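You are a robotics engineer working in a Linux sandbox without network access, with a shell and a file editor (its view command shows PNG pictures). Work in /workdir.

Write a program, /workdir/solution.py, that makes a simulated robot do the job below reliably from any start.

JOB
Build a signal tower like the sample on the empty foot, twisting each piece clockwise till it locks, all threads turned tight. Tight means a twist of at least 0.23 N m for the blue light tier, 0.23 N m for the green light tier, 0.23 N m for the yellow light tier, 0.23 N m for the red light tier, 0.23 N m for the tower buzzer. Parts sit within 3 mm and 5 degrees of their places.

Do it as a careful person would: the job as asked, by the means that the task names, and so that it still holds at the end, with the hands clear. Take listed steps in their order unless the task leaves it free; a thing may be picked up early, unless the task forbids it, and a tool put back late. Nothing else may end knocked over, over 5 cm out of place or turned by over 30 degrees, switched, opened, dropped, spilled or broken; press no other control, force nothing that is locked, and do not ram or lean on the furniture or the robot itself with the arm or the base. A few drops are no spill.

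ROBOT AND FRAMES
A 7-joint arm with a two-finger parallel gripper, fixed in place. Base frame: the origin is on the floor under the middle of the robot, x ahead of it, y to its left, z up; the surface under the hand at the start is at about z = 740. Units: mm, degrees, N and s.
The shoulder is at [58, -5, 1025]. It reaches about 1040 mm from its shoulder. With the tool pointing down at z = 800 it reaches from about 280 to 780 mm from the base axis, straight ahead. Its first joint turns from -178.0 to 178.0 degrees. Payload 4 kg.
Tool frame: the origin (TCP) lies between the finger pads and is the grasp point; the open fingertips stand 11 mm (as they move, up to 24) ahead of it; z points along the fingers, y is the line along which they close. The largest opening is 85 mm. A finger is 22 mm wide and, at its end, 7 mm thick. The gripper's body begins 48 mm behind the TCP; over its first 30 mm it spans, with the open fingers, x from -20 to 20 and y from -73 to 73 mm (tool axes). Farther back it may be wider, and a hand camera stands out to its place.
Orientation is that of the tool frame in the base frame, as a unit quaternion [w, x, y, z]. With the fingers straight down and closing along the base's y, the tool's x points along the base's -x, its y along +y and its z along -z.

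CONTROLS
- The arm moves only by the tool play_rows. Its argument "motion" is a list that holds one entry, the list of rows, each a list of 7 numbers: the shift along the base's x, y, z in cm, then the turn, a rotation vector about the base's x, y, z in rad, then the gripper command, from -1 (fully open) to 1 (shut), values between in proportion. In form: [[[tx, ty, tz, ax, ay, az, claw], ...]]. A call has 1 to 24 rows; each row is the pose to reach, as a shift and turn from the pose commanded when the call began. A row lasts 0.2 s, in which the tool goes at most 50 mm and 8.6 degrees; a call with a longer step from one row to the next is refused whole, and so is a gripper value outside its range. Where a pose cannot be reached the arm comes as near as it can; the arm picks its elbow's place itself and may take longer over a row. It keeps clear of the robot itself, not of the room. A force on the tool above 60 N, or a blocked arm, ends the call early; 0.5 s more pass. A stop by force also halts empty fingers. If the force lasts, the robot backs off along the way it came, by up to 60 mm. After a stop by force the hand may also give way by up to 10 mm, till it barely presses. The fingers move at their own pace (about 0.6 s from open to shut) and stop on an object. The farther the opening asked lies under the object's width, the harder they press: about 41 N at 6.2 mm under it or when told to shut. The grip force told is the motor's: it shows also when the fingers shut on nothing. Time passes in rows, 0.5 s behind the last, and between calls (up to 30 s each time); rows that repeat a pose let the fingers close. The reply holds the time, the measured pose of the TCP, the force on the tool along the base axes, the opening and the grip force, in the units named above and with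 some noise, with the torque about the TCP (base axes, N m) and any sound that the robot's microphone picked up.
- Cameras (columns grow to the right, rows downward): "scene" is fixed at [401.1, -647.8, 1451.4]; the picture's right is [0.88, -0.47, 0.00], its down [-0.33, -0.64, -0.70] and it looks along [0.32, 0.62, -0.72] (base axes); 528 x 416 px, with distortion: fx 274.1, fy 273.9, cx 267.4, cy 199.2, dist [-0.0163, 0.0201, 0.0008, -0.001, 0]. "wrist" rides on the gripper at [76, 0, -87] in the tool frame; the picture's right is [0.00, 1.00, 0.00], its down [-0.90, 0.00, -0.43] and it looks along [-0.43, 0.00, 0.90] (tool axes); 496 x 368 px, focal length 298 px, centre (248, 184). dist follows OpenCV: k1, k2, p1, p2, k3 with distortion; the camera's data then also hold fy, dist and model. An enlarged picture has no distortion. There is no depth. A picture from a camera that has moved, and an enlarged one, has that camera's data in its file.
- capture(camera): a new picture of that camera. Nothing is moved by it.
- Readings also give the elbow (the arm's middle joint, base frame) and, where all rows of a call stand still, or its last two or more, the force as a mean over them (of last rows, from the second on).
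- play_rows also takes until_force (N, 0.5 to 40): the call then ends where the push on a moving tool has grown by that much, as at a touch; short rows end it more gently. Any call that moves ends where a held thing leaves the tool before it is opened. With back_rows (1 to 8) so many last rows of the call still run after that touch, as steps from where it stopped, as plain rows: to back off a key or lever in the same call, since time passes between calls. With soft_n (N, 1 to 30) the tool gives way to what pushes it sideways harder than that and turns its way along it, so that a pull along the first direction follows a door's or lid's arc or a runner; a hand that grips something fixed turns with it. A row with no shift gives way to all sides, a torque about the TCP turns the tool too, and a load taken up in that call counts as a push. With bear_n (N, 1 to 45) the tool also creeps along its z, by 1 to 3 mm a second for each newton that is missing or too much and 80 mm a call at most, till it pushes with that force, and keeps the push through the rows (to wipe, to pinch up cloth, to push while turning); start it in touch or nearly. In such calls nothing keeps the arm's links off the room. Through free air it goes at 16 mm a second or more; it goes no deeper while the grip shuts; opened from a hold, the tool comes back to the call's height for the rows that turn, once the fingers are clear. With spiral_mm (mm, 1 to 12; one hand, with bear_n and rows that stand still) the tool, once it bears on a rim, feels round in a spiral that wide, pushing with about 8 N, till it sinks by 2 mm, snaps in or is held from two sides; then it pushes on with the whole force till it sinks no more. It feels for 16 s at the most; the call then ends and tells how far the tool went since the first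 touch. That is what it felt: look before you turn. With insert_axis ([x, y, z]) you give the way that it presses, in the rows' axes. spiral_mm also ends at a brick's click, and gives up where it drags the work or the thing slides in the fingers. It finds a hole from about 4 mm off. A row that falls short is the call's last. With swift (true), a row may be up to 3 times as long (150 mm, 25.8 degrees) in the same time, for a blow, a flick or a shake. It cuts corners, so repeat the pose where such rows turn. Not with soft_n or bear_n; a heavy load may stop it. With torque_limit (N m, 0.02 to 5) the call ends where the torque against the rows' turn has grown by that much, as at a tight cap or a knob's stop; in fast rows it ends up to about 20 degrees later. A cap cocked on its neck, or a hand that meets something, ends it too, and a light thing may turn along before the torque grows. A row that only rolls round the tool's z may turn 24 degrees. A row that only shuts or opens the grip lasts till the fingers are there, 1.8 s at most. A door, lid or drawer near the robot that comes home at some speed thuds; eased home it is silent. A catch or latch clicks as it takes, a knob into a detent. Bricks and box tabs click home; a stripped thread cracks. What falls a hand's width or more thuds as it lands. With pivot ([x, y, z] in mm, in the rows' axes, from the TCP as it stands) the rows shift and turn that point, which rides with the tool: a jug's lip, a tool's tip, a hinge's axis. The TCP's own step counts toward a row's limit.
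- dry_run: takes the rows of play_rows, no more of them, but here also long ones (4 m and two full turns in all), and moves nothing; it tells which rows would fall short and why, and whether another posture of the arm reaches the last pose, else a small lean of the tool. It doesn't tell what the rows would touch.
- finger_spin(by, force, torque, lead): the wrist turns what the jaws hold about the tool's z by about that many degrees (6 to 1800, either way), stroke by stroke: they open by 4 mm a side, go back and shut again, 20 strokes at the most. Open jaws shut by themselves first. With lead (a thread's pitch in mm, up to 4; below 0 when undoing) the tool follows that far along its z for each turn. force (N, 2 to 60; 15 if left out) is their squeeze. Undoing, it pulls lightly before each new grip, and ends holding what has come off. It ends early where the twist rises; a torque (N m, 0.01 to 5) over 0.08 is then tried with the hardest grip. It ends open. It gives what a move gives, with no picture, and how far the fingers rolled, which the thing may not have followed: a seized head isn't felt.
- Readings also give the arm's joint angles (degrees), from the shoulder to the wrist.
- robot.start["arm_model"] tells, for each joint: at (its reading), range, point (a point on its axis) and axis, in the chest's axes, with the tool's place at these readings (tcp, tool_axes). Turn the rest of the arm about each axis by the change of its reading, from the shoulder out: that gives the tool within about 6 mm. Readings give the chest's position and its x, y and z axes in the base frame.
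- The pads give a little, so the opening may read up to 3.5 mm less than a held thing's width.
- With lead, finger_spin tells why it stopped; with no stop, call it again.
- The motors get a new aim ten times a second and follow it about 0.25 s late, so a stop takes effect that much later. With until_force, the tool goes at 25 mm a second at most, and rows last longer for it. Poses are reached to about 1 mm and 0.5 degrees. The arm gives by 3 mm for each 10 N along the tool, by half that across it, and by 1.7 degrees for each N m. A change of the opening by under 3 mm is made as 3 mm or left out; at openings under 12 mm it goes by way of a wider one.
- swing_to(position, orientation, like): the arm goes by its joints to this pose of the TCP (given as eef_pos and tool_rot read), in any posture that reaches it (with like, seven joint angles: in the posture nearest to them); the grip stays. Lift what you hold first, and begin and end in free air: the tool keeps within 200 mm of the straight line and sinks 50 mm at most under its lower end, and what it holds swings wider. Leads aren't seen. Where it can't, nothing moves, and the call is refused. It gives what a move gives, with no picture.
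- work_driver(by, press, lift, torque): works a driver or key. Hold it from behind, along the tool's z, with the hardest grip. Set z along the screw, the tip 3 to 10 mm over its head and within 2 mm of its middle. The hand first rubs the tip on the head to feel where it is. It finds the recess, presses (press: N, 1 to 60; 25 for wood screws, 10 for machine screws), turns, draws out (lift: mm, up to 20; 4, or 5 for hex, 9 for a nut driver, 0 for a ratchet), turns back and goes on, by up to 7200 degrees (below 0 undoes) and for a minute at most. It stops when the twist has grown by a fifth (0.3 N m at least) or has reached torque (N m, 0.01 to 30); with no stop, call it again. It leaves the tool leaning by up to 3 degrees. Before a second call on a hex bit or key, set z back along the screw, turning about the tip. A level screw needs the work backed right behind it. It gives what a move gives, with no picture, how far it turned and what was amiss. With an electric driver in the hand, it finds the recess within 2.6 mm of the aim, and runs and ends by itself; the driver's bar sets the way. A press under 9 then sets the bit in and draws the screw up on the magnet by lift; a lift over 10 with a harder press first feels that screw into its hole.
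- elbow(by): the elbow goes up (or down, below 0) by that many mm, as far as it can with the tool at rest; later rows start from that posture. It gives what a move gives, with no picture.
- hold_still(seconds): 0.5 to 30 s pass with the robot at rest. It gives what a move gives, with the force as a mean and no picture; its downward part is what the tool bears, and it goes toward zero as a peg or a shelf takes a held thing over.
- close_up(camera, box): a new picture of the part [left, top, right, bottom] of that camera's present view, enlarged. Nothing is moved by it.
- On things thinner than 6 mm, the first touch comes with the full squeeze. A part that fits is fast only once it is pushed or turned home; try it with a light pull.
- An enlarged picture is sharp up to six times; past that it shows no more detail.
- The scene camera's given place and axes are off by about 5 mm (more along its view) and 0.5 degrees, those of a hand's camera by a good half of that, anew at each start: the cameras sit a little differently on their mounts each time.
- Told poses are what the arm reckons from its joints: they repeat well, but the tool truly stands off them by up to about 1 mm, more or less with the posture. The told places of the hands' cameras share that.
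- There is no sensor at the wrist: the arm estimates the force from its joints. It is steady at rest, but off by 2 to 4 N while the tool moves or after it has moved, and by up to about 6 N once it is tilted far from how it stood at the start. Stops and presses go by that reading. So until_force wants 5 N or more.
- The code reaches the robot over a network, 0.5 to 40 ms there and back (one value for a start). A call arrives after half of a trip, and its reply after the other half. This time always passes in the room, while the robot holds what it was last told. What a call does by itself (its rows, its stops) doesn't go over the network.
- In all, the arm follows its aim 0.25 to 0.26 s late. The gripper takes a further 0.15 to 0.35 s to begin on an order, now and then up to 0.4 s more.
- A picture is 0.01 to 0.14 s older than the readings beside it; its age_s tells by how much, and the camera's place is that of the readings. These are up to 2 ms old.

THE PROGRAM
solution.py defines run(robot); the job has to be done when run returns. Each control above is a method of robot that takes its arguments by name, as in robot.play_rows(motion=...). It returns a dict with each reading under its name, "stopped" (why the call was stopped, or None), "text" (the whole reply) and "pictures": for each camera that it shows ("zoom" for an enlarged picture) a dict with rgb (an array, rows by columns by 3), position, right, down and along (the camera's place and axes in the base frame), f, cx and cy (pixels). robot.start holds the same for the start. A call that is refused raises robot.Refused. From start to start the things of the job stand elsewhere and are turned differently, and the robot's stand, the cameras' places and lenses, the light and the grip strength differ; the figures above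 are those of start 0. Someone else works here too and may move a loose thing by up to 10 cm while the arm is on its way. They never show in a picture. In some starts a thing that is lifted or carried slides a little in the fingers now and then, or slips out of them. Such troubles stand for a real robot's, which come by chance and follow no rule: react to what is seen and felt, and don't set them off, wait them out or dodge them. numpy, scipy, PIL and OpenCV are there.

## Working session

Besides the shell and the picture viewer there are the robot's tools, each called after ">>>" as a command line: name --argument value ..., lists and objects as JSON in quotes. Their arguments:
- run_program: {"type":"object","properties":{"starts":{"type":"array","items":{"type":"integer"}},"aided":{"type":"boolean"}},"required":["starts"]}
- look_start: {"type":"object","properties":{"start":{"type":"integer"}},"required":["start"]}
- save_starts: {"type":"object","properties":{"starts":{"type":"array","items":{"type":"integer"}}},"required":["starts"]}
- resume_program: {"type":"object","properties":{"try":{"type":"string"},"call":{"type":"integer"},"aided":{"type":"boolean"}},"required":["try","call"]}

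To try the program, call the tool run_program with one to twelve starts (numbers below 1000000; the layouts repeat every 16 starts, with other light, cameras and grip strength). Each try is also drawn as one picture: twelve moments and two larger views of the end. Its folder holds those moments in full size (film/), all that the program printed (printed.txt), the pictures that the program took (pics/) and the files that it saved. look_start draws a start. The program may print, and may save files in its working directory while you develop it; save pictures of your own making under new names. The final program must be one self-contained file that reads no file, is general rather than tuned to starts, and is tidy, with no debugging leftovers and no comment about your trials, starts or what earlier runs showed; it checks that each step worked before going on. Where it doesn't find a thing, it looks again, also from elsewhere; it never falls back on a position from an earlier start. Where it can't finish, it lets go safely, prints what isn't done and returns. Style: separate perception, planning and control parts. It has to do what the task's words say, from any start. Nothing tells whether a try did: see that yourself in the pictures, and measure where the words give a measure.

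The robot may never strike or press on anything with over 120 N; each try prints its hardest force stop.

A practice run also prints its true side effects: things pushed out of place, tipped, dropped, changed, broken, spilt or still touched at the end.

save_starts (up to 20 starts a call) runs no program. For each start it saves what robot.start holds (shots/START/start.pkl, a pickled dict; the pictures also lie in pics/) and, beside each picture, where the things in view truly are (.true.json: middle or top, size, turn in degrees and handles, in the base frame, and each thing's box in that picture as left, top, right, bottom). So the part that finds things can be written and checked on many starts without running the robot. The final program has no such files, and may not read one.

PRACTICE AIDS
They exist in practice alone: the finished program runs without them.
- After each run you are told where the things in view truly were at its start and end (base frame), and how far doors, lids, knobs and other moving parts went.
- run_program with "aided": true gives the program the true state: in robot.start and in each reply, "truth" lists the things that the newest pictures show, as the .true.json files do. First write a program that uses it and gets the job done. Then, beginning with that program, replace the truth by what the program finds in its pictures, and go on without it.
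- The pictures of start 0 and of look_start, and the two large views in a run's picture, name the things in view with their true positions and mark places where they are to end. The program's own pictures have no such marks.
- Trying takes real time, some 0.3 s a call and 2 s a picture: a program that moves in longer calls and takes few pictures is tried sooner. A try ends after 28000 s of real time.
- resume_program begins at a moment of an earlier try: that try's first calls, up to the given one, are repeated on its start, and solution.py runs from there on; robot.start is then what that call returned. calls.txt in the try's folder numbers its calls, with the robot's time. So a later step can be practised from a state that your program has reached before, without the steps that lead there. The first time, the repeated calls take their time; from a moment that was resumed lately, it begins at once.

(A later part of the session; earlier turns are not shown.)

```bash
cd /workdir && ls && wc -l src/* && cat mk.sh && cat dev/sum.sh && cat src/p0_head.py src/p1_perception.py
```

```text
dev
mk.sh
pics
runs
shots
solution.py
src
start0
   21 src/dev_drop.py
   35 src/dev_tail.py
  137 src/p0_head.py
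  152 src/p1_perception.py
  235 src/p2_perception.py
  262 src/p3_planning.py
  112 src/p4_control.py
  349 src/p5_job.py
 1303 total
#!/bin/bash
cd /workdir; cat src/p[0-9]*.py > solution.py
if [ -n "$1" ]; then cat src/dev_tail.py >> solution.py; fi
if [ -n "$1" ] && [ "$1" != dev ]; then cat src/dev_$1.py >> solution.py; fi
python3 -c "import ast;ast.parse(open('solution.py').read())"
#!/bin/bash
# summary of a run number
for d in $(ls -d /workdir/runs/$1_start* | sort -t t -k3 -n); do echo "== $(basename $d) $(grep -v '^$' $d/printed.txt | tail -1 | cut -c1-110) | $(tail -1 $d/log.txt) | $(grep '^twist' $d/log.txt | awk '{printf "%s/%s ",$3,$4}')"; grep -E "TROUBLE|!!|not there|not on|blocked|put down|Error|DROP|replan|truth.*, [1-9][0-9]+\)|placed .* False" $d/log.txt | uniq | cut -c1-${2:-130}; done
"""Builds a signal tower like the sample on the empty foot.

Parts: the kit and geometry helpers, perception, planning, control, and the job that ties them
together. Lengths are in mm and angles in degrees, in the robot's base frame unless noted.
"""
import itertools
from collections import namedtuple

import cv2
import numpy as np
from scipy.optimize import least_squares, minimize
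from scipy.spatial.transform import Rotation

# ======================================================================================
# The kit, and geometry helpers
# ======================================================================================

RADIUS = 25.0           # of every piece
NECK = 6.0              # height of the threaded neck on the foot and on each tier
HOLLOW_RADIUS = 18.0    # of the socket in a piece's underside
TIER_BODY = 38.0        # a tier without its neck
BUZZER_HEIGHT = 29.0
FOOT_HEIGHT = 50.0      # from the table to the top of the foot's neck
THREAD_TURN = 90.0      # from where the thread takes to where it locks
THREAD_DROP = 2.0       # how far a piece sinks over that turn
TABLE_Z = 740.0         # roughly; the foot gives the exact height
COLOURS = ("blue", "green", "yellow", "red")
BUZZER, FOOT = "buzzer", "foot"

# The rings on top of a piece: their radii and width, a dot in the middle, the dark field round them.
Pattern = namedtuple("Pattern", "rings width dot field")
CONTACT = Pattern(rings=(10.6,), width=2.5, dot=3.9, field=16.0)
GRILLE = Pattern(rings=(5.6, 10.6, 15.6), width=1.5, dot=0.0, field=20.0)

# A piece's bands from its underside up: where they begin and end, their radius, and what they look like.
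DARK, TINTED = 1, 2
TIER_BANDS = ((0.0, 7.5, RADIUS, DARK), (7.5, 36.0, RADIUS, TINTED), (36.0, 38.0, RADIUS, DARK), (38.0, 44.0, 18.5, DARK))
BUZZER_BANDS = ((0.0, 26.0, RADIUS, DARK), (26.0, 29.0, 22.0, DARK))

UP = np.array([0.0, 0.0, 1.0])

Mark = namedtuple("Mark", "centre normal")   # the middle of a piece's top, and the way that top faces


def height_of(name):
    return {BUZZER: BUZZER_HEIGHT, FOOT: FOOT_HEIGHT}.get(name, TIER_BODY + NECK)


def pattern_of(name):
    return GRILLE if name == BUZZER else CONTACT


def middle_of(name, mark):
    return mark.centre - mark.normal * height_of(name) / 2


def resting(name, place, axis, table_z):
    """The mark of a piece that stands, lies or stands on its head with its middle over a place."""
    rise = height_of(name) / 2 if abs(axis[2]) > 0.5 else RADIUS
    return Mark(np.r_[place[:2], table_z + rise] + axis * height_of(name) / 2, axis)


def is_upright(mark):
    return mark.normal[2] > 0.85


def is_lying(mark):
    return abs(mark.normal[2]) < 0.5


def flipped(name, mark):
    return Mark(mark.centre - height_of(name) * mark.normal, -mark.normal)


def unit(vector):
    return vector / np.linalg.norm(vector)


def wrap(angle):
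    return (angle + 180.0) % 360.0 - 180.0


def turn(axis, angle):
    """Rotation matrix about a unit axis."""
    return Rotation.from_rotvec(np.radians(angle) * np.asarray(axis, float)).as_matrix()


def level(heading):
    """Horizontal unit vector."""
    return np.array([np.cos(np.radians(heading)), np.sin(np.radians(heading)), 0.0])


def heading_of(vector):
    return float(np.degrees(np.arctan2(vector[1], vector[0])))


def angle_between(a, b):
    return float(np.degrees(np.arccos(np.clip(unit(a) @ unit(b), -1.0, 1.0))))


def turn_onto(a, b):
    """The smallest rotation that takes direction a to direction b."""
    axis = np.cross(a, b)
    if np.linalg.norm(axis) < 1e-9:
        axis = np.cross(a, np.eye(3)[np.abs(a).argmin()])
    return turn(unit(axis), angle_between(a, b))


def plane_axes(normal):
    """Two unit vectors that span the plane with this normal."""
    return turn_onto(UP, normal).T[:2]


def flat_distance(a, b):
    return float(np.hypot(a[0] - b[0], a[1] - b[1]))


class Pose(namedtuple("Pose", "pos rot")):
    """A frame: its origin, and its axes as the columns of a matrix."""

    def to_world(self, local):
        return self.pos + np.asarray(local) @ self.rot.T

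    def to_local(self, point):
        return (np.asarray(point) - self.pos) @ self.rot

    def shifted(self, shift):
        return Pose(self.pos + shift, self.rot)

    def backed(self, distance):
        """Drawn back along its own z."""
        return self.shifted(-distance * self.rot[:, 2])

    def turned(self, rotation, pivot):
        return Pose(pivot + rotation @ (self.pos - pivot), rotation @ self.rot)


# ======================================================================================
# Perception
# ======================================================================================

class View:
    """A picture with its camera's place, corrected by the mount's error (shift, rotation vector)."""

    def __init__(self, picture, mount=np.zeros(6)):
        self.rgb = np.asarray(picture["rgb"], np.float32)
        self.size = np.array(self.rgb.shape[1::-1], float)
        self.focal = float(picture["f"])
        self.middle = np.array([picture["cx"], picture["cy"]], float)
        axes = np.column_stack([picture["right"], picture["down"], picture["along"]])
        self.told = Pose(np.array(picture["position"], float), Rotation.from_matrix(axes).as_matrix())
        self.pose = mounted(self.told, mount)

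    def project(self, points):
        local = self.pose.to_local(points)
        return self.middle + self.focal * local[..., :2] / np.maximum(local[..., 2:], 1e-3)

    def shows(self, points, margin=0.0):
        pixels = self.project(points)
        return np.all((pixels > margin) & (pixels < self.size - margin), axis=-1)

    def rays(self, pixels):
        flat = (np.asarray(pixels) - self.middle) / self.focal
        return np.concatenate([flat, np.ones_like(flat[..., :1])], axis=-1) @ self.pose.rot.T

    def on_plane(self, pixels, origin, normal):
        rays = self.rays(pixels)
        return self.pose.pos + rays * ((origin - self.pose.pos) @ normal / (rays @ normal))[..., None]

    def sample(self, points, image=None):
        """The picture's values (or those of an image like it) at a grid of points; 0 outside."""
        pixels = np.clip(self.project(points) - 0.5, -9.0, 9999.0).astype(np.float32)
        return cv2.remap(self.rgb if image is None else image, pixels[..., 0], pixels[..., 1], cv2.INTER_LINEAR)

    def pixel_size(self, point):
        return np.linalg.norm(point - self.pose.pos) / self.focal


def mounted(told, mount):
    return Pose(told.to_world(mount[:3]), told.rot @ Rotation.from_rotvec(mount[3:]).as_matrix())


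def plane_grid(origin, normal, half, step):
    steps = np.arange(-round(half / step), round(half / step) + 1) * step
    first, second = plane_axes(normal)
    return origin + steps[:, None, None] * first + steps[None, :, None] * second


def peaks(score, threshold, apart):
    """Indices of the local maxima above a threshold, best first."""
    highest = cv2.dilate(score, np.ones((apart, apart), np.uint8))
    found = np.argwhere((score >= highest) & (score > threshold))
    return sorted(map(tuple, found), key=lambda index: -score[index])


# ---- The ring patterns ----------------------------------------------------------------

def match_pattern(view, origin, normal, pattern, reach, step=0.5, threshold=0.45):
    """Points of a plane, within reach of its origin, where the picture looks like the pattern."""
    radii = np.linalg.norm(plane_grid(np.zeros(3), UP, pattern.field, step), axis=-1)
    ideal = (radii < pattern.dot).astype(np.float32)
    for ring in pattern.rings:
        ideal[np.abs(radii - ring) < pattern.width / 2] = 1.0
    ideal = cv2.GaussianBlur(ideal, (0, 0), max(0.6, 0.6 * view.pixel_size(origin)) / step)
    inside = (radii < pattern.field).astype(np.float32)
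    count = inside.sum()
    ideal = inside * (ideal - (ideal * inside).sum() / count)
    ideal /= np.linalg.norm(ideal)

    grid = plane_grid(origin, normal, reach + pattern.field, step)
    flat = np.log(view.sample(grid, np.ascontiguousarray(view.rgb[..., 0])) + 10.0)
    flat = cv2.GaussianBlur(flat, (0, 0), 0.4 / step) - 4.0
    spread = cv2.filter2D(flat * flat, -1, inside) - cv2.filter2D(flat, -1, inside) ** 2 / count
    score = cv2.filter2D(flat, -1, ideal) / np.sqrt(np.maximum(spread, 0.0) + 4e-4 * count)
    score[np.linalg.norm(grid - origin, axis=-1) > reach] = 0.0
    return [grid[index] for index in peaks(score, threshold, int(30 / step))]


def trace_rings(view, mark, pattern):
    """Pixels along the middle of each ring near a supposed mark, and each one's ring radius."""
    angles = np.linspace(0.0, 2 * np.pi, 72, endpoint=False)
    spokes = np.column_stack([np.cos(angles), np.sin(angles)]) @ plane_axes(mark.normal)
    across = np.linspace(-1.0, 1.0, 33) * (pattern.width + 1.0)
    red = cv2.GaussianBlur(view.rgb[..., 0], (0, 0), 1.0)
    pixels, radii = [], []
    for ring in pattern.rings:
        points = mark.centre + spokes[:, None] * (ring + across)[:, None]
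        profile = view.sample(points, red)
        floor, top = np.percentile(profile, 15, axis=1)[:, None], profile.max(axis=1)[:, None]
        weight = np.clip((profile - floor) / (top - floor + 1e-6), 0.3, 0.7) - 0.3
        ridge = (top[:, 0] > 1.15 * floor[:, 0] + 2.0) & (weight[:, [0, -1]].max(axis=1) < 0.1)
        ridge &= view.shows(points, 1.0).all(axis=1)
        offset = weight[ridge] @ across / weight[ridge].sum(axis=1)
        pixels.append(view.project(mark.centre + spokes[ridge] * (ring + offset)[:, None]))
        radii.append(np.full(ridge.sum(), ring))
    return np.concatenate(pixels), np.concatenate(radii)


def fit_mark(view, mark, pattern, free_tilt=False):
    """Refines a supposed mark from the shape and size of its rings; None if they aren't there."""
    needed = 0.6 * 72 * len(pattern.rings)
    for _ in range(4):
        pixels, radii = trace_rings(view, mark, pattern)
        if len(radii) < 0.4 * needed:
            return None
        axes = plane_axes(mark.normal)

        def moved(change):
            return Mark(mark.centre + change[:3], unit(mark.normal + change[3:] @ axes[:len(change) - 3]))

        def misfit(change):
            centre, normal = moved(change)
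            return np.linalg.norm(view.on_plane(pixels, centre, normal) - centre, axis=1) - radii

        fit = least_squares(misfit, np.zeros(5 if free_tilt else 3), loss="soft_l1", f_scale=0.1, max_nfev=40)
        mark = moved(fit.x)
    return mark if np.sum(np.abs(fit.fun) < 0.3) >= needed else None


def find_mark(view, origin, normal, pattern, reach, free_tilt=False, rises=(0.0,)):
    """The mark nearest to the origin, in or near the planes that lie by the rises above it."""
    for middle in origin + np.outer(rises, normal):
        spots = match_pattern(view, middle, normal, pattern, reach, threshold=0.3)[:4]
        for spot in sorted(spots, key=lambda spot: np.linalg.norm(spot - middle)):
            mark = fit_mark(view, Mark(spot, normal), pattern, free_tilt)
            if mark is not None:
                return mark
    return None


def solve_mount(sightings):
    """The hand camera's mounting error, and the place of a fixed mark that it saw from several poses.

    Each sighting is the camera's told pose and the mark's place in the camera's own frame.
    """
    def misfit(unknown):
        errors = [unknown[:3] / 3.0, unknown[3:6] / np.radians(0.4)]
        for told, seen in sightings:
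            error = mounted(told, unknown[:6]).to_local(unknown[6:]) - seen
            distance = np.linalg.norm(seen)
            along = error @ seen / distance
            errors += [(error - along * seen / distance) / (0.1 + 0.001 * distance), [along / (0.006 * distance)]]
        return np.concatenate(errors)

    told, seen = sightings[-1]
    unknown = least_squares(misfit, np.r_[np.zeros(6), told.to_world(seen)], loss="soft_l1", x_scale="jac").x
    return unknown[:6], unknown[6:]
```

```bash
cd /workdir && cat src/p2_perception.py
```

```text
# ---- Colours and outlines -------------------------------------------------------------

HUES = {"blue": (226, 26, 0.5), "green": (130, 40, 0.5), "yellow": (42, 14, 0.68), "red": (0, 16, 0.6)}
CIRCLE = np.array([level(heading)[:2] for heading in range(0, 360, 15)])
FINGER_OUTLINE = np.array([[12, 37, 16], [12, 46, 16], [-11, 37, 16], [-11, 37, -24], [14, 55, 4],
                           [14, 73, -30], [20, 73, -75], [-20, 32, -75]], float)   # open, in the tool's frame


def colour_masks(rgb, paler=0.0):
    """One layer for each of COLOURS, by its hue, the tolerance of that, and its least saturation."""
    hue, saturation, value = cv2.split(cv2.cvtColor(cv2.GaussianBlur(rgb, (0, 0), 0.7), cv2.COLOR_RGB2HSV))
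    layers = [(np.abs(wrap(hue - middle)) < tolerance) & (saturation > least - paler) & (value > 15.0)
              for middle, tolerance, least in map(HUES.get, COLOURS)]
    return np.dstack(layers).astype(np.float32)


def piece_mask(view):
    """Pixels that are dark or strongly coloured, as the pieces are and the table is not."""
    brightness = cv2.GaussianBlur(view.rgb.mean(axis=2), (0, 0), 0.7)
    return (brightness < 0.6 * np.percentile(brightness, 70)) | colour_masks(view.rgb).any(axis=2)


def paint(image, pixels, value):
    """Fills the convex hull of some pixels."""
    corners = np.rint(8.0 * (np.clip(pixels, -9999.0, 9999.0) - 0.5)).astype(np.int32)
    cv2.fillConvexPoly(image, cv2.convexHull(corners), value, shift=3)


def finger_mask(view, tool):
    mask = np.zeros(view.rgb.shape[:2], np.uint8)
    for side in (-1.0, 1.0):
        paint(mask, view.project(tool.to_world(FINGER_OUTLINE * [1.0, side, 1.0])), 1)
    return mask > 0


def find_lumps(view, tool, table_z, reach=520.0, step=2.0):
    """Places on the table where a whole wrist picture shows something of a piece's size."""
    mask = piece_mask(view) & ~finger_mask(view, tool)
    grid = plane_grid(view.on_plane(view.middle, UP * (table_z + RADIUS), UP), UP, reach, step)
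    flat = (view.sample(grid, mask.astype(np.float32)) > 0.5).astype(np.uint8)
    flat = cv2.morphologyEx(flat, cv2.MORPH_CLOSE, cv2.getStructuringElement(cv2.MORPH_ELLIPSE, (5, 5)))
    _, gaps, stats, _ = cv2.connectedComponentsWithStats(1 - flat, connectivity=4)
    flat[stats[gaps, cv2.CC_STAT_AREA] * step ** 2 < np.pi * RADIUS ** 2] = 1
    depth = cv2.GaussianBlur(cv2.distanceTransform(flat, cv2.DIST_L2, 5) * step, (0, 0), 1.5)
    return [grid[index] for index in peaks(depth, 14.0, int(50 / step)) if depth[index] < 42.0]


def side_points(view, base, heights, radius=RADIUS):
    """Points on the side of an upright piece that face the camera, as one row."""
    outward = np.array([level(heading) for heading in range(0, 360, 5)])
    points = base + radius * outward + np.asarray(heights, float)[:, None, None] * UP
    toward = view.pose.pos - points
    facing = np.sum(toward * outward, axis=-1) > 0.1 * np.linalg.norm(toward, axis=-1)
    return points[facing & view.shows(points, 1.0)][None]


def name_by_side(view, top):
    """What carries a contact mark: a colour, "other" for any other tier, the foot, or None if unclear."""
    side = side_points(view, top.centre, np.linspace(-34.0, -18.0, 5))
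    if side.shape[1] < 40:
        return None
    shares = view.sample(side, colour_masks(view.rgb))[0].mean(axis=0)
    if shares.max() > 0.5:
        return COLOURS[shares.argmax()]
    face = np.median(view.sample(plane_grid(top.centre, UP, 12.0, 2.0)))
    if np.median(view.sample(side)) > 1.15 * face:
        return "other"
    flange = side_points(view, top.centre, [-38.0], radius=31.0)
    return FOOT if flange.size and np.percentile(view.sample(flange).mean(axis=2), 70) < 1.15 * face else None


def find_tower(view, near, reach, table_z, step=4.0):
    """A full stack of coloured tiers on a foot: its place and its colours from the bottom up."""
    masks = colour_masks(view.rgb)
    grid = plane_grid(np.array([near[0], near[1], table_z + FOOT_HEIGHT - NECK]), UP, reach, step)
    toward = (view.pose.pos - grid) * [1.0, 1.0, 0.0]
    toward *= RADIUS / (np.linalg.norm(toward, axis=-1, keepdims=True) + 1e-6)
    faces = [grid + toward @ turn(UP, angle) for angle in (-40, 0, 40)]
    shares = [np.mean([view.sample(face + UP * (TIER_BODY * (tier + 0.5) + rise), masks)
                       for face in faces for rise in (-11, 0, 11)], axis=0) for tier in range(len(COLOURS))]
    best, found = 0.45, None
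    for order in itertools.permutations(range(len(COLOURS))):
        score = np.min([share[..., colour] for share, colour in zip(shares, order)], axis=0)
        score = cv2.GaussianBlur(score, (0, 0), 3.0 / step)
        if score.max() > best:
            best = score.max()
            found = grid[np.unravel_index(score.argmax(), score.shape)], [COLOURS[colour] for colour in order]
    return found


# ---- Fallen pieces --------------------------------------------------------------------

def sketch(view, name, mark, shrink):
    """A small picture of how a piece would look: 0 beside it, else DARK or TINTED."""
    image, mouth, floor = np.zeros((3, *(view.size[::-1] // shrink).astype(int)), np.uint8)
    rim = CIRCLE @ plane_axes(mark.normal)
    underside = flipped(name, mark).centre
    eye = (view.pose.pos - underside) @ mark.normal

    def circle(height, radius):
        return view.project(underside + height * mark.normal + radius * rim) / shrink

    bands = BUZZER_BANDS if name == BUZZER else TIER_BANDS
    for low, high, radius, look in sorted(bands, key=lambda band: -abs(eye - (band[0] + band[1]) / 2)):
        paint(image, np.concatenate([circle(low, radius), circle(high, radius)]), look)
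    if eye < 0.0 and name != BUZZER:
        paint(mouth, circle(0.0, HOLLOW_RADIUS), 1)
        paint(floor, circle(NECK, RADIUS), 1)
        image[mouth & floor > 0] = TINTED
    return image


def classify(view, name):
    """Each pixel as 0 for the table, TINTED for the named colour, or DARK; shadows keep the table's hue."""
    logs = np.log(cv2.GaussianBlur(view.rgb, (0, 0), 1.5) + 4.0)
    brightness, coolness = logs.mean(axis=2), logs[..., 2] - logs[..., 0]
    table = brightness > np.percentile(brightness, 55)
    brightness, coolness = brightness - np.median(brightness[table]), coolness - np.median(coolness[table])
    looks = ((brightness < -1.1) | ((brightness < -0.3) & (coolness > 0.13))) * np.uint8(DARK)
    if name != BUZZER:
        looks[colour_masks(view.rgb, 0.15)[..., COLOURS.index(name)] > 0] = TINTED
    return looks


def fit_shape(view, tool, name, place, table_z, shrink=3):
    """The mark of a piece that rests near a place in any attitude, by its shape alone; or None."""
    rows, columns = (view.size[::-1] // shrink).astype(int)
    small = np.s_[shrink // 2:rows * shrink:shrink, shrink // 2:columns * shrink:shrink]
    looks, seen = classify(view, name)[small], ~finger_mask(view, tool)[small]
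    patch = (shrink * view.pixel_size(place)) ** 2
    if name != BUZZER and np.sum(seen & (looks == TINTED)) * patch < 300.0:
        return None

    def supposed(guess, standing):
        return resting(name, guess, standing * UP if standing else level(3.0 * guess[2]), table_z)

    def score(guess, standing):
        """The area on which the sketch is right, less that on which it covers table."""
        drawn = sketch(view, name, supposed(guess, standing), shrink)
        covered = seen & (drawn > 0)
        return (np.sum(drawn[covered] == looks[covered]) - np.sum(looks[covered] == 0)) * patch

    fits = []
    for standing, heading in [(1, 0.0), (-1, 0.0)] + [(0, heading) for heading in range(0, 360, 45)]:
        first = np.r_[place[:2], heading / 3.0]
        fit = minimize(lambda guess: -score(guess, standing), first, method="Nelder-Mead",
                       options={"initial_simplex": first + 8.0 * np.eye(4, 3), "xatol": 0.5, "fatol": 5.0})
        fits.append((-fit.fun, supposed(fit.x, standing)))
    best, mark = max(fits, key=lambda fit: fit[0])
    drawn = sketch(view, name, mark, shrink)
    border = seen & (cv2.dilate(drawn, np.ones((11, 11), np.uint8)) > 0) & (drawn == 0)
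    convincing = best > 0.55 * max(np.sum(drawn > 0) * patch, 1400.0) and np.sum(looks[border] > 0) < border.sum() / 2
    return mark if convincing else None


def find_fallen(view, tool, name, place, table_z, axis=None):
    """The mark of a piece in any attitude near a place, or None.

    The shape gives its axis. Which end is the top is told by the rings where the near end is in good
    view, else by the axis known before, else by the shape.
    """
    shape = fit_shape(view, tool, name, place, table_z)
    tier_top = np.r_[place[:2], table_z + TIER_BODY + NECK]
    if shape is None or (name == BUZZER and find_mark(view, tier_top, UP, CONTACT, 26.0)):
        return None
    ends = [shape, flipped(name, shape)]
    slants = [angle_between(view.pose.pos - end.centre, end.normal) for end in ends]
    near, far = (ends[index] for index in np.argsort(slants))
    if min(slants) < 60.0 and find_mark(view, *near, pattern_of(name), 10.0, True, (0.0, -4.0, 4.0)):
        return near
    if min(slants) < 40.0:
        return far
    return ends[1] if axis is not None and shape.normal @ axis < -0.5 else shape


# ---- Taking pictures ------------------------------------------------------------------

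class Eyes:
    """Takes pictures, and turns them into marks and named things."""

    def __init__(self, robot, tool):
        self.robot = robot
        self.mount = np.zeros(6)
        self.lens = View(robot.start["pictures"]["wrist"])
        self.on_tool = Pose(tool.to_local(self.lens.told.pos), tool.rot.T @ self.lens.told.rot)

    def scene(self):
        height, width = np.shape(self.robot.start["pictures"]["scene"]["rgb"])[:2]
        return View(self.robot.close_up(camera="scene", box=[0, 0, width, height])["pictures"]["zoom"])

    def wide(self):
        return View(self.robot.capture(camera="wrist")["pictures"]["wrist"], self.mount)

    def close(self, tool, point, half):
        """An enlarged wrist picture of what lies within `half` of a point; None if that is out of view."""
        lens = self.lens
        lens.pose = mounted(Pose(tool.to_world(self.on_tool.pos), tool.rot @ self.on_tool.rot), self.mount)
        if not lens.shows(point, 8.0):
            return None
        extent = np.minimum(lens.size / lens.size[1] * half * lens.focal / lens.pose.to_local(point)[2], lens.size / 2)
        middle = np.clip(lens.project(point), extent, lens.size - extent)
        box = np.clip(np.r_[middle - extent, middle + extent], 0.0, np.tile(lens.size, 2))
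        return View(self.robot.close_up(camera="wrist", box=box.tolist())["pictures"]["zoom"], self.mount)

    def mark(self, tool, name, expected, reach=12.0, rises=(0.0,)):
        """The named piece's mark near the expected one, or None."""
        view = self.close(tool, expected.centre, 22.0 + reach)
        return view and find_mark(view, *expected, pattern_of(name), reach, True, rises)

    def piece(self, tool, name, expected, table_z):
        """The mark of a piece that rests about as expected, upright or fallen; or None."""
        if is_upright(expected):
            return self.mark(tool, name, expected, rises=(0.0, 5.0))
        middle = middle_of(name, expected)
        view = self.close(tool, middle, 55.0)
        return view and find_fallen(view, tool, name, middle, table_z, expected.normal)

    def identify(self, tool, lump, table_z, lost=None):
        """The name and the mark of the thing at a lump; None for what isn't known.

        Only the lost piece, if one is named, is also looked for in other attitudes than upright.
        """
        view = self.close(tool, lump, 55.0)
        if view is None:
            return None, None
        for name in (COLOURS[0], BUZZER):
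            top, pattern = np.r_[lump[:2], table_z + height_of(name)], pattern_of(name)
            mark = find_mark(view, top, UP, pattern, 26.0) or find_mark(view, top, UP, pattern, 26.0, True, (4.0,))
            if mark and abs(mark.centre[2] - top[2]) < 20.0 and is_upright(mark):
                name = BUZZER if name == BUZZER else name_by_side(view, mark)
                return name, Mark(view.on_plane(view.project(mark.centre), UP * (table_z + height_of(name)), UP), UP)
        mark = lost and find_fallen(view, tool, lost, lump, table_z)
        return (lost, mark) if mark else (None, None)
```

```bash
cd /workdir && cat src/p3_planning.py src/p4_control.py
```

```text
# ======================================================================================
# Planning
# ======================================================================================

GRIP_HEIGHT = 29.0      # of the TCP over a piece's underside: the fingertips stay above that
STANDOFF = 70.0         # from where a grip is approached, along the fingers
STEEPEST_PLACING = 25.0  # with more tilt the hand camera can't tell how a held piece leans
TURNING_TILT = -30.0    # a fallen piece is taken with this tilt, and set down with a quarter turn more
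TWIST_ROOM = 115.0      # of turn that the arm must have left when it sets a piece on
CLEAR, FAR = 15.0, 50.0  # gaps: one that is enough, and one beyond which more doesn't count

Post = namedtuple("Post", "place radius top")   # an upright cylinder to keep clear of


def tool_pose(point, heading, tilt):
    """The fingers close level; the camera is on the heading's side, and they lean toward it by tilt."""
    rot = turn(UP, heading) @ turn([0, 1, 0], -tilt) @ np.diag([1.0, -1.0, -1.0])
    return Pose(np.asarray(point, float), rot)


def tool_heading(pose):
    return heading_of(pose.rot[:, 1]) + 90.0


def grip_point(name, mark):
    if is_lying(mark):
        return flipped(name, mark).centre + RADIUS * mark.normal + (GRIP_HEIGHT - RADIUS) * UP
    return middle_of(name, mark) + (GRIP_HEIGHT - height_of(name) / 2) * UP


def box_points(*spans, spacing=12.0):
    axes = [np.linspace(low, high, int(np.ceil((high - low) / spacing)) + 1) for low, high in spans]
    points = np.stack(np.meshgrid(*axes), axis=-1).reshape(-1, 3)
    return points[np.any((points == points.min(axis=0)) | (points == points.max(axis=0)), axis=1)]


def tube_points(radius, start, end, spacing=15.0):
    rim = np.array([radius * level(heading) for heading in range(0, 360, 20)])
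    heights = np.linspace(start, end, int(np.ceil(abs(end - start) / spacing)) + 1)
    return (rim + heights[:, None, None] * UP).reshape(-1, 3)


HAND = np.concatenate([
    box_points((-12, 12), (26, 50), (-20, 20)), box_points((-12, 12), (-50, -26), (-20, 20)),   # fingers
    box_points((-20, 20), (30, 73), (-88, -22)), box_points((-20, 20), (-73, -30), (-88, -22)),  # knuckles
    box_points((-20, 20), (-30, 30), (-88, -48)),                                               # palm
    box_points((-54, -30), (-16, 16), (-120, -83)),                                             # connector
    box_points((38, 100), (-16, 16), (-125, -82)), box_points((35, 82), (-48, 48), (-170, -136)),  # cameras
    tube_points(40, -95, -250), tube_points(48, -250, -350),                                    # wrist
])


def outline(name, held):
    """Points on a held piece, in the tool's frame."""
    return held.centre + tube_points(RADIUS, -height_of(name), 0.0) @ turn_onto(UP, held.normal).T


def gaps(poses, body, posts):
    """For each post, the least distance of the body's points from it; below 0 where they overlap."""
    points = np.concatenate([pose.to_world(body) for pose in poses])
    least = []
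    for place, radius, top in posts:
        near = points[points[:, 2] < top + FAR]
        out, above = np.hypot(near[:, 0] - place[0], near[:, 1] - place[1]) - radius, near[:, 2] - top
        least.append(np.where((out > 0) & (above > 0), np.hypot(out, above), np.maximum(out, above)).min(initial=FAR))
    return np.array(least)


def piece_post(name, mark):
    middle = middle_of(name, mark)
    if is_lying(mark):
        return Post(middle, np.hypot(RADIUS, height_of(name) / 2), middle[2] + RADIUS)
    return Post(middle, RADIUS, middle[2] + height_of(name) / 2)


def fixture_posts(place, table_z, top):
    """A foot's plate, its flange with the cable gland, and what stands on it."""
    return [Post(place, 84.0, table_z + 8.0), Post(place, 58.0, table_z + 32.0), Post(place, RADIUS + 2.0, top)]


class Planner:
    """Chooses poses and routes that the arm reaches with its elbow up and its camera facing away."""

    def __init__(self, start):
        model = start["arm_model"]
        chest = Pose(np.array(start["chest position"], float), np.array(start["chest axes"], float).T)
        joints = chest.to_world(np.array(model["point"], float))
        self.shoulder = np.array([joints[0, 0], joints[0, 1], joints[1, 2]])
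        self.span = np.linalg.norm(joints[3] - joints[1]) + np.linalg.norm(joints[5] - joints[3])
        self.hand_length = np.linalg.norm(chest.to_world(np.array(model["tcp"], float)) - joints[5])

    def bearing(self, point):
        return heading_of(point - self.shoulder)

    def at(self, bearing, distance, z):
        return np.r_[(self.shoulder + distance * level(bearing))[:2], z]

    def roll(self, pose):
        """How far the camera is turned from facing straight away from the robot."""
        return wrap(tool_heading(pose) - self.bearing(pose.backed(self.hand_length).pos))

    def reaches(self, pose, spare=12.0):
        stretch = np.linalg.norm(pose.backed(self.hand_length).pos - self.shoulder)
        return (0.38 * self.span < stretch < self.span - spare and abs(self.roll(pose)) < 150.0
                and flat_distance(pose.pos, self.shoulder) > 260.0)

    def drawn_in(self, pose):
        """The pose, moved toward the robot as far as reaching it needs."""
        inward = -level(self.bearing(pose.pos))
        nearer = (pose.shifted(shift * inward) for shift in range(0, 400, 10))
        return next((option for option in nearer if self.reaches(option, 20.0)), pose)

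    def line(self, start, goal, step, angle_step):
        """Poses along a straight line, turning the way round that the wrist allows."""
        yaw = wrap(tool_heading(goal) - tool_heading(start))
        yaw += 360.0 * round((self.roll(goal) - self.roll(start) - yaw) / 360.0)
        rest = Rotation.from_matrix(turn(UP, -yaw) @ goal.rot @ start.rot.T).as_rotvec()
        angle = abs(yaw) + np.degrees(np.linalg.norm(rest))
        count = max(1, int(np.ceil(max(np.linalg.norm(goal.pos - start.pos) / step, angle / angle_step))))
        return [Pose(start.pos + part * (goal.pos - start.pos),
                     turn(UP, part * yaw) @ Rotation.from_rotvec(part * rest).as_matrix() @ start.rot)
                for part in np.arange(1, count + 1) / count]

    def path(self, waypoints, step, angle_step):
        return [pose for start, goal in zip(waypoints, waypoints[1:])
                for pose in self.line(start, goal, step, angle_step)]

    def route(self, start, goal, posts, table_z, load=None):
        """Waypoints from start to goal that keep clear of the posts, or None.

        Between its ends the way stays above the loose pieces; a load is carried no higher than it must be.
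        """
        def raised(pose, z):
            return self.drawn_in(pose.shifted(UP * (z - pose.pos[2]))) if z > pose.pos[2] else pose

        body = HAND if load is None else np.concatenate([HAND, load])
        hang = max(pose.pos[2] - pose.to_world(body)[:, 2].min() for pose in (start, goal))
        lowest = table_z + TIER_BODY + NECK + CLEAR + hang
        halfway = self.line(start, goal, 20.0, 10.0)
        halfway = halfway[len(halfway) // 2]
        options = []
        for z in lowest + np.arange(0.0, 251.0, 50.0):
            first, last = raised(start, z), raised(goal, z)
            bearing = (self.bearing(start.pos) + self.bearing(goal.pos)) / 2
            detour = Pose(self.at(bearing, 420.0, max(z, goal.pos[2])), halfway.rot)
            options += [[start, first, last, goal], [start, first, detour, last, goal]]
            if load is not None and z == lowest < goal.pos[2]:
                for side, distance in itertools.product(range(-120, 121, 40), (90.0, 135.0)):
                    gate = goal.shifted(distance * level(heading_of(start.pos - goal.pos) + side))
                    options.append([start, first, Pose(np.r_[gate.pos[:2], z], gate.rot), gate, goal])

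        def effort(waypoints):
            places = np.array([pose.pos for pose in waypoints])
            lengths = np.linalg.norm(np.diff(places, axis=0), axis=1)
            heights = (places[1:, 2] + places[:-1, 2]) / 2 - table_z
            return lengths @ (np.ones_like(heights) if load is None else heights)

        at_ends = gaps([start, goal], body, posts)
        best, best_lack = None, CLEAR
        for waypoints in sorted(options, key=effort):
            poses = self.path(waypoints, 15.0, 8.0)
            if all(self.reaches(pose, 5.0) for pose in poses):
                lack = np.max(np.minimum(at_ends, CLEAR) - gaps(poses, body, posts), initial=0.0)
                if lack < 1.0:
                    return waypoints
                if lack < best_lack:
                    best, best_lack = waypoints, lack
        return best

    def grip_options(self, mark, bearing):
        """Costs, headings and tilts of the grips on a piece.

        A fallen piece is best taken so that it can be given a quarter turn; any other grip only fetches it.
        """
        around, tilts = bearing + np.arange(-135, 136, 15), range(0, 49, 6)
        if is_upright(mark):
            return [(8.0 * (tilt > STEEPEST_PLACING), heading, tilt) for tilt in tilts for heading in around]
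        turning, fetching = around, [(45.0, heading) for heading in around]
        if is_lying(mark):
            along = heading_of(mark.normal)
            turning, fetching = [along], [(45.0, along), (45.0, along + 180), (75.0, along + 90), (75.0, along - 90)]
        return ([(0.0, heading, TURNING_TILT) for heading in turning]
                + [(cost, heading, tilt) for tilt in tilts for cost, heading in fetching])

    def grip(self, name, mark, posts, blocked=()):
        """The grip on a piece that is clearest of the posts with the least tilt, or None.

        Headings that were found blocked are shunned.
        """
        point = grip_point(name, mark)
        best, best_cost = None, np.inf
        for cost, heading, tilt in self.grip_options(mark, self.bearing(point)):
            cost += 0.3 * abs(tilt) + 0.02 * abs(wrap(heading - self.bearing(point)))
            cost += 30.0 * sum(abs(wrap(2.0 * (heading - other))) < 80.0 for other in blocked)
            pose = tool_pose(point, heading, tilt)
            poses = [pose, pose.backed(STANDOFF / 2), pose.backed(STANDOFF), pose.shifted(40.0 * UP)]
            if cost < best_cost and all(map(self.reaches, poses)):
                lack = CLEAR + 3.0 - gaps(poses, HAND, posts)
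                cost += 2.0 * np.maximum(lack, 0.0).sum() + 8.0 * np.maximum(lack - CLEAR, 0.0).sum()
                if cost < best_cost:
                    best, best_cost = pose, cost
        return best

    def holding(self, held, top, heading):
        """The tool's pose that has a held piece upright, with the middle of its top at a point."""
        rot = turn_onto(held.normal, -UP)
        rot = tool_pose(top, 0.0, 0.0).rot @ rot
        rot = turn(UP, heading - tool_heading(Pose(top, rot))) @ rot
        return Pose(top - rot @ held.centre, rot)

    def placing_heading(self, held, top, posts):
        """The heading to set a held piece on with, so that the whole twist is in reach and clear."""
        posts = [post for post in posts if flat_distance(post.place, top) > RADIUS]
        for roll in (55, 35, 75, 15, 95, -5, 115):
            pose = self.holding(held, top, self.bearing(top) + roll)
            poses = [pose.turned(turn(UP, -angle), top) for angle in np.linspace(0.0, TWIST_ROOM, 7)]
            poses += [pose.shifted(25.0 * UP), poses[-1].backed(30.0)]
            if all(self.reaches(option, 8.0) for option in poses) and np.all(gaps(poses, HAND, posts) > 10.0):
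                return self.bearing(top) + roll
        return None

    def rests(self, name, held, tool, foot, table_z, posts):
        """Ways to set a held piece down before the foot: the tool's pose, and the piece's mark then.

        The piece comes as near to upright as the grip allows; roomy places come first, then near ones.
        """
        def cost(place):
            room = min(flat_distance(place, post.place) - post.radius for post in posts)
            return flat_distance(place, tool.pos) + 20.0 * max(0.0, 80.0 - room)

        def free(poses):
            return all(map(self.reaches, poses)) and np.all(gaps(poses, HAND, posts) > 8.0)

        places = sorted((self.at(self.bearing(foot) + side, distance, table_z) for side in range(-24, 25, 8)
                         for distance in (440.0, 490.0, 540.0, 590.0)), key=cost)
        normal = tool.rot @ held.normal
        sideways = level(heading_of(normal if normal[2] > -0.7 else -tool.rot[:, 2]))
        for axis, place in itertools.product((UP, sideways, -UP), places):
            rot = turn_onto(normal, axis) @ tool.rot
            for roll in (0, 45, -45, 90, -90) if angle_between(rot[:, 2], -UP) < TURNING_TILT + 96.0 else ():
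                yaw = turn(UP, self.bearing(place) + roll - tool_heading(Pose(place, rot)))
                mark = resting(name, place, yaw @ axis, table_z)
                pose = Pose(mark.centre - yaw @ rot @ held.centre, yaw @ rot)
                poses = [pose, pose.shifted(STANDOFF * UP), pose.backed(45.0)]
                if is_lying(mark):
                    turning = tool_pose(grip_point(name, mark), heading_of(mark.normal), TURNING_TILT)
                    poses += [turning, turning.backed(STANDOFF)]
                if pose.to_world(HAND)[:, 2].min() > table_z and free(poses):
                    yield pose, mark
                    break

    def lookout(self, point, roll, distance, least_tilt=0):
        """A pose with the fingers pointing at a point from a distance, as upright as can be reached."""
        poses = [tool_pose(point, self.bearing(point) + roll, tilt).backed(distance) for tilt in range(least_tilt, 46, 3)]
        return next((pose for pose in poses if self.reaches(pose, 20.0)), self.drawn_in(poses[-1]))

    def overviews(self, bearing, table_z):
        """High poses that show the far and the near part of the table at a bearing."""
        return (tool_pose(self.at(bearing, 540.0, table_z + 390.0), bearing, 45.0),
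                tool_pose(self.at(bearing, 440.0, table_z + 360.0), bearing, 20.0))


# ======================================================================================
# Control
# ======================================================================================

WIDEST = 85.0
OPEN = 74.0             # round a piece
TOUCH_FORCE = 8.0       # N
STOP_RISE = 0.33        # N m: a sudden rise like this shows a thread's end stop
STOP_TORQUE = 0.7       # N m: and so does this much in all
SLIP_TORQUE = 0.3       # N m: this much for longer than a thread takes to tighten shows that the pads slip


class Mishap(Exception):
    """A step didn't work out."""


class Arm:
    """Moves the tool through poses. `pose` is where it is measured, `aim` where it is told to be."""

    def __init__(self, robot, planner):
        self.robot, self.planner = robot, planner
        self.claw = -1.0
        self._read(robot.start)
        self.aim = self.pose

    def _read(self, reply):
        w, x, y, z = reply["tool_rot"]
        self.pose = Pose(np.array(reply["eef_pos"], float), Rotation.from_quat([x, y, z, w]).as_matrix())
        self.opening = reply["opening"]
        self.torque = reply["moment"][2]
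        self.force = np.array(reply["ft_force"])
        return reply["stopped"]

    def _play(self, poses, **options):
        """Plays the poses; returns why that ended early, or None."""
        for first in range(0, len(poses), 24):
            chunk = poses[first:first + 24]
            rows = [np.r_[(pose.pos - self.aim.pos) / 10.0, Rotation.from_matrix(pose.rot @ self.aim.rot.T).as_rotvec(),
                          self.claw].tolist() for pose in chunk]
            stopped = self._read(self.robot.play_rows(motion=[rows], **options))
            self.aim = self.pose if stopped else chunk[-1]
            if stopped:
                return stopped
        return None

    def holds(self):
        return self.claw > 0.0 and self.opening > 20.0

    def follow(self, waypoints):
        """Through free air; slower with a piece in the hand."""
        self.aim = self.pose
        step = 20.0 if self.holds() else 40.0
        stopped = self._play(self.planner.path([self.pose, *waypoints], step, 7.0) + [waypoints[-1]])
        if stopped or np.linalg.norm(self.pose.pos - waypoints[-1].pos) > 6.0:
            raise Mishap(stopped or "the arm fell short")

    def feel(self, goal):
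        """Goes slowly toward a pose; tells whether it touched something on the way."""
        self.aim = start = self.pose
        before = self.force
        stopped = self._play(self.planner.line(start, goal, 4.0, 2.0), until_force=TOUCH_FORCE)
        if stopped:
            way = unit(goal.pos - start.pos)
            self.aim = start.shifted(way * ((self.pose.pos - start.pos) @ way))
            note("   touch", np.linalg.norm(goal.pos - self.pose.pos).round(1), self.force - before)
        return bool(stopped)

    def fingers(self, opening):
        self.claw = 1.0 - 2.0 * opening / WIDEST
        self._play([self.aim] * 4)

    def swing(self, goal):
        """By the joints, into the posture with the elbow up and the wrist mid-range."""
        x, y, z, w = Rotation.from_matrix(goal.rot).as_quat().tolist()
        like = [self.planner.bearing(goal.pos), 10.0, 0.0, 100.0, 0.0, 30.0, 0.0]
        stopped = self._read(self.robot.swing_to(position=goal.pos.tolist(), orientation=[w, x, y, z], like=like))
        self.aim = self.pose
        if stopped:
            raise Mishap(stopped)

    def steady_torque(self):
        """The torque about the vertical, as a mean at rest; above 0 it resists a clockwise turn."""
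        readings = []
        for _ in range(3):
            self._read(self.robot.hold_still(seconds=0.5))
            readings.append(self.torque)
        note("   steady", readings)
        return float(np.mean(readings))

    def twist(self, pivot, sink, sweep):
        """Turns the held piece clockwise, aimed lower by sink so as to bear on it, until it meets its stop.

        The sweep goes in one move, the rest in small steps with the torque read at rest after each.
        It never turns back, which would loosen the thread. Returns the angle turned.
        """
        start, idle, torques = self.pose, self.torque, []

        def pose_at(angle):
            return start.turned(turn(UP, -angle), pivot).shifted(-sink * UP)

        stopped = self._play([pose_at(0.0)] * 2 + [pose_at(angle) for angle in np.arange(0.0, sweep, 5.0)])
        for angle in np.arange(sweep, TWIST_ROOM, 0.75):
            if stopped or self._play([pose_at(angle)] * 2):
                break
            torques.append(self.torque - idle)
            slipping = len(torques) >= 28 and np.percentile(torques[-28:], 20) > SLIP_TORQUE
            if slipping or torques[-1] > STOP_TORQUE or torques[-1] - np.median(torques[-9:]) > STOP_RISE:
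                break
        note("   steps", angle, np.round(torques, 2).tolist())
        return angle
```

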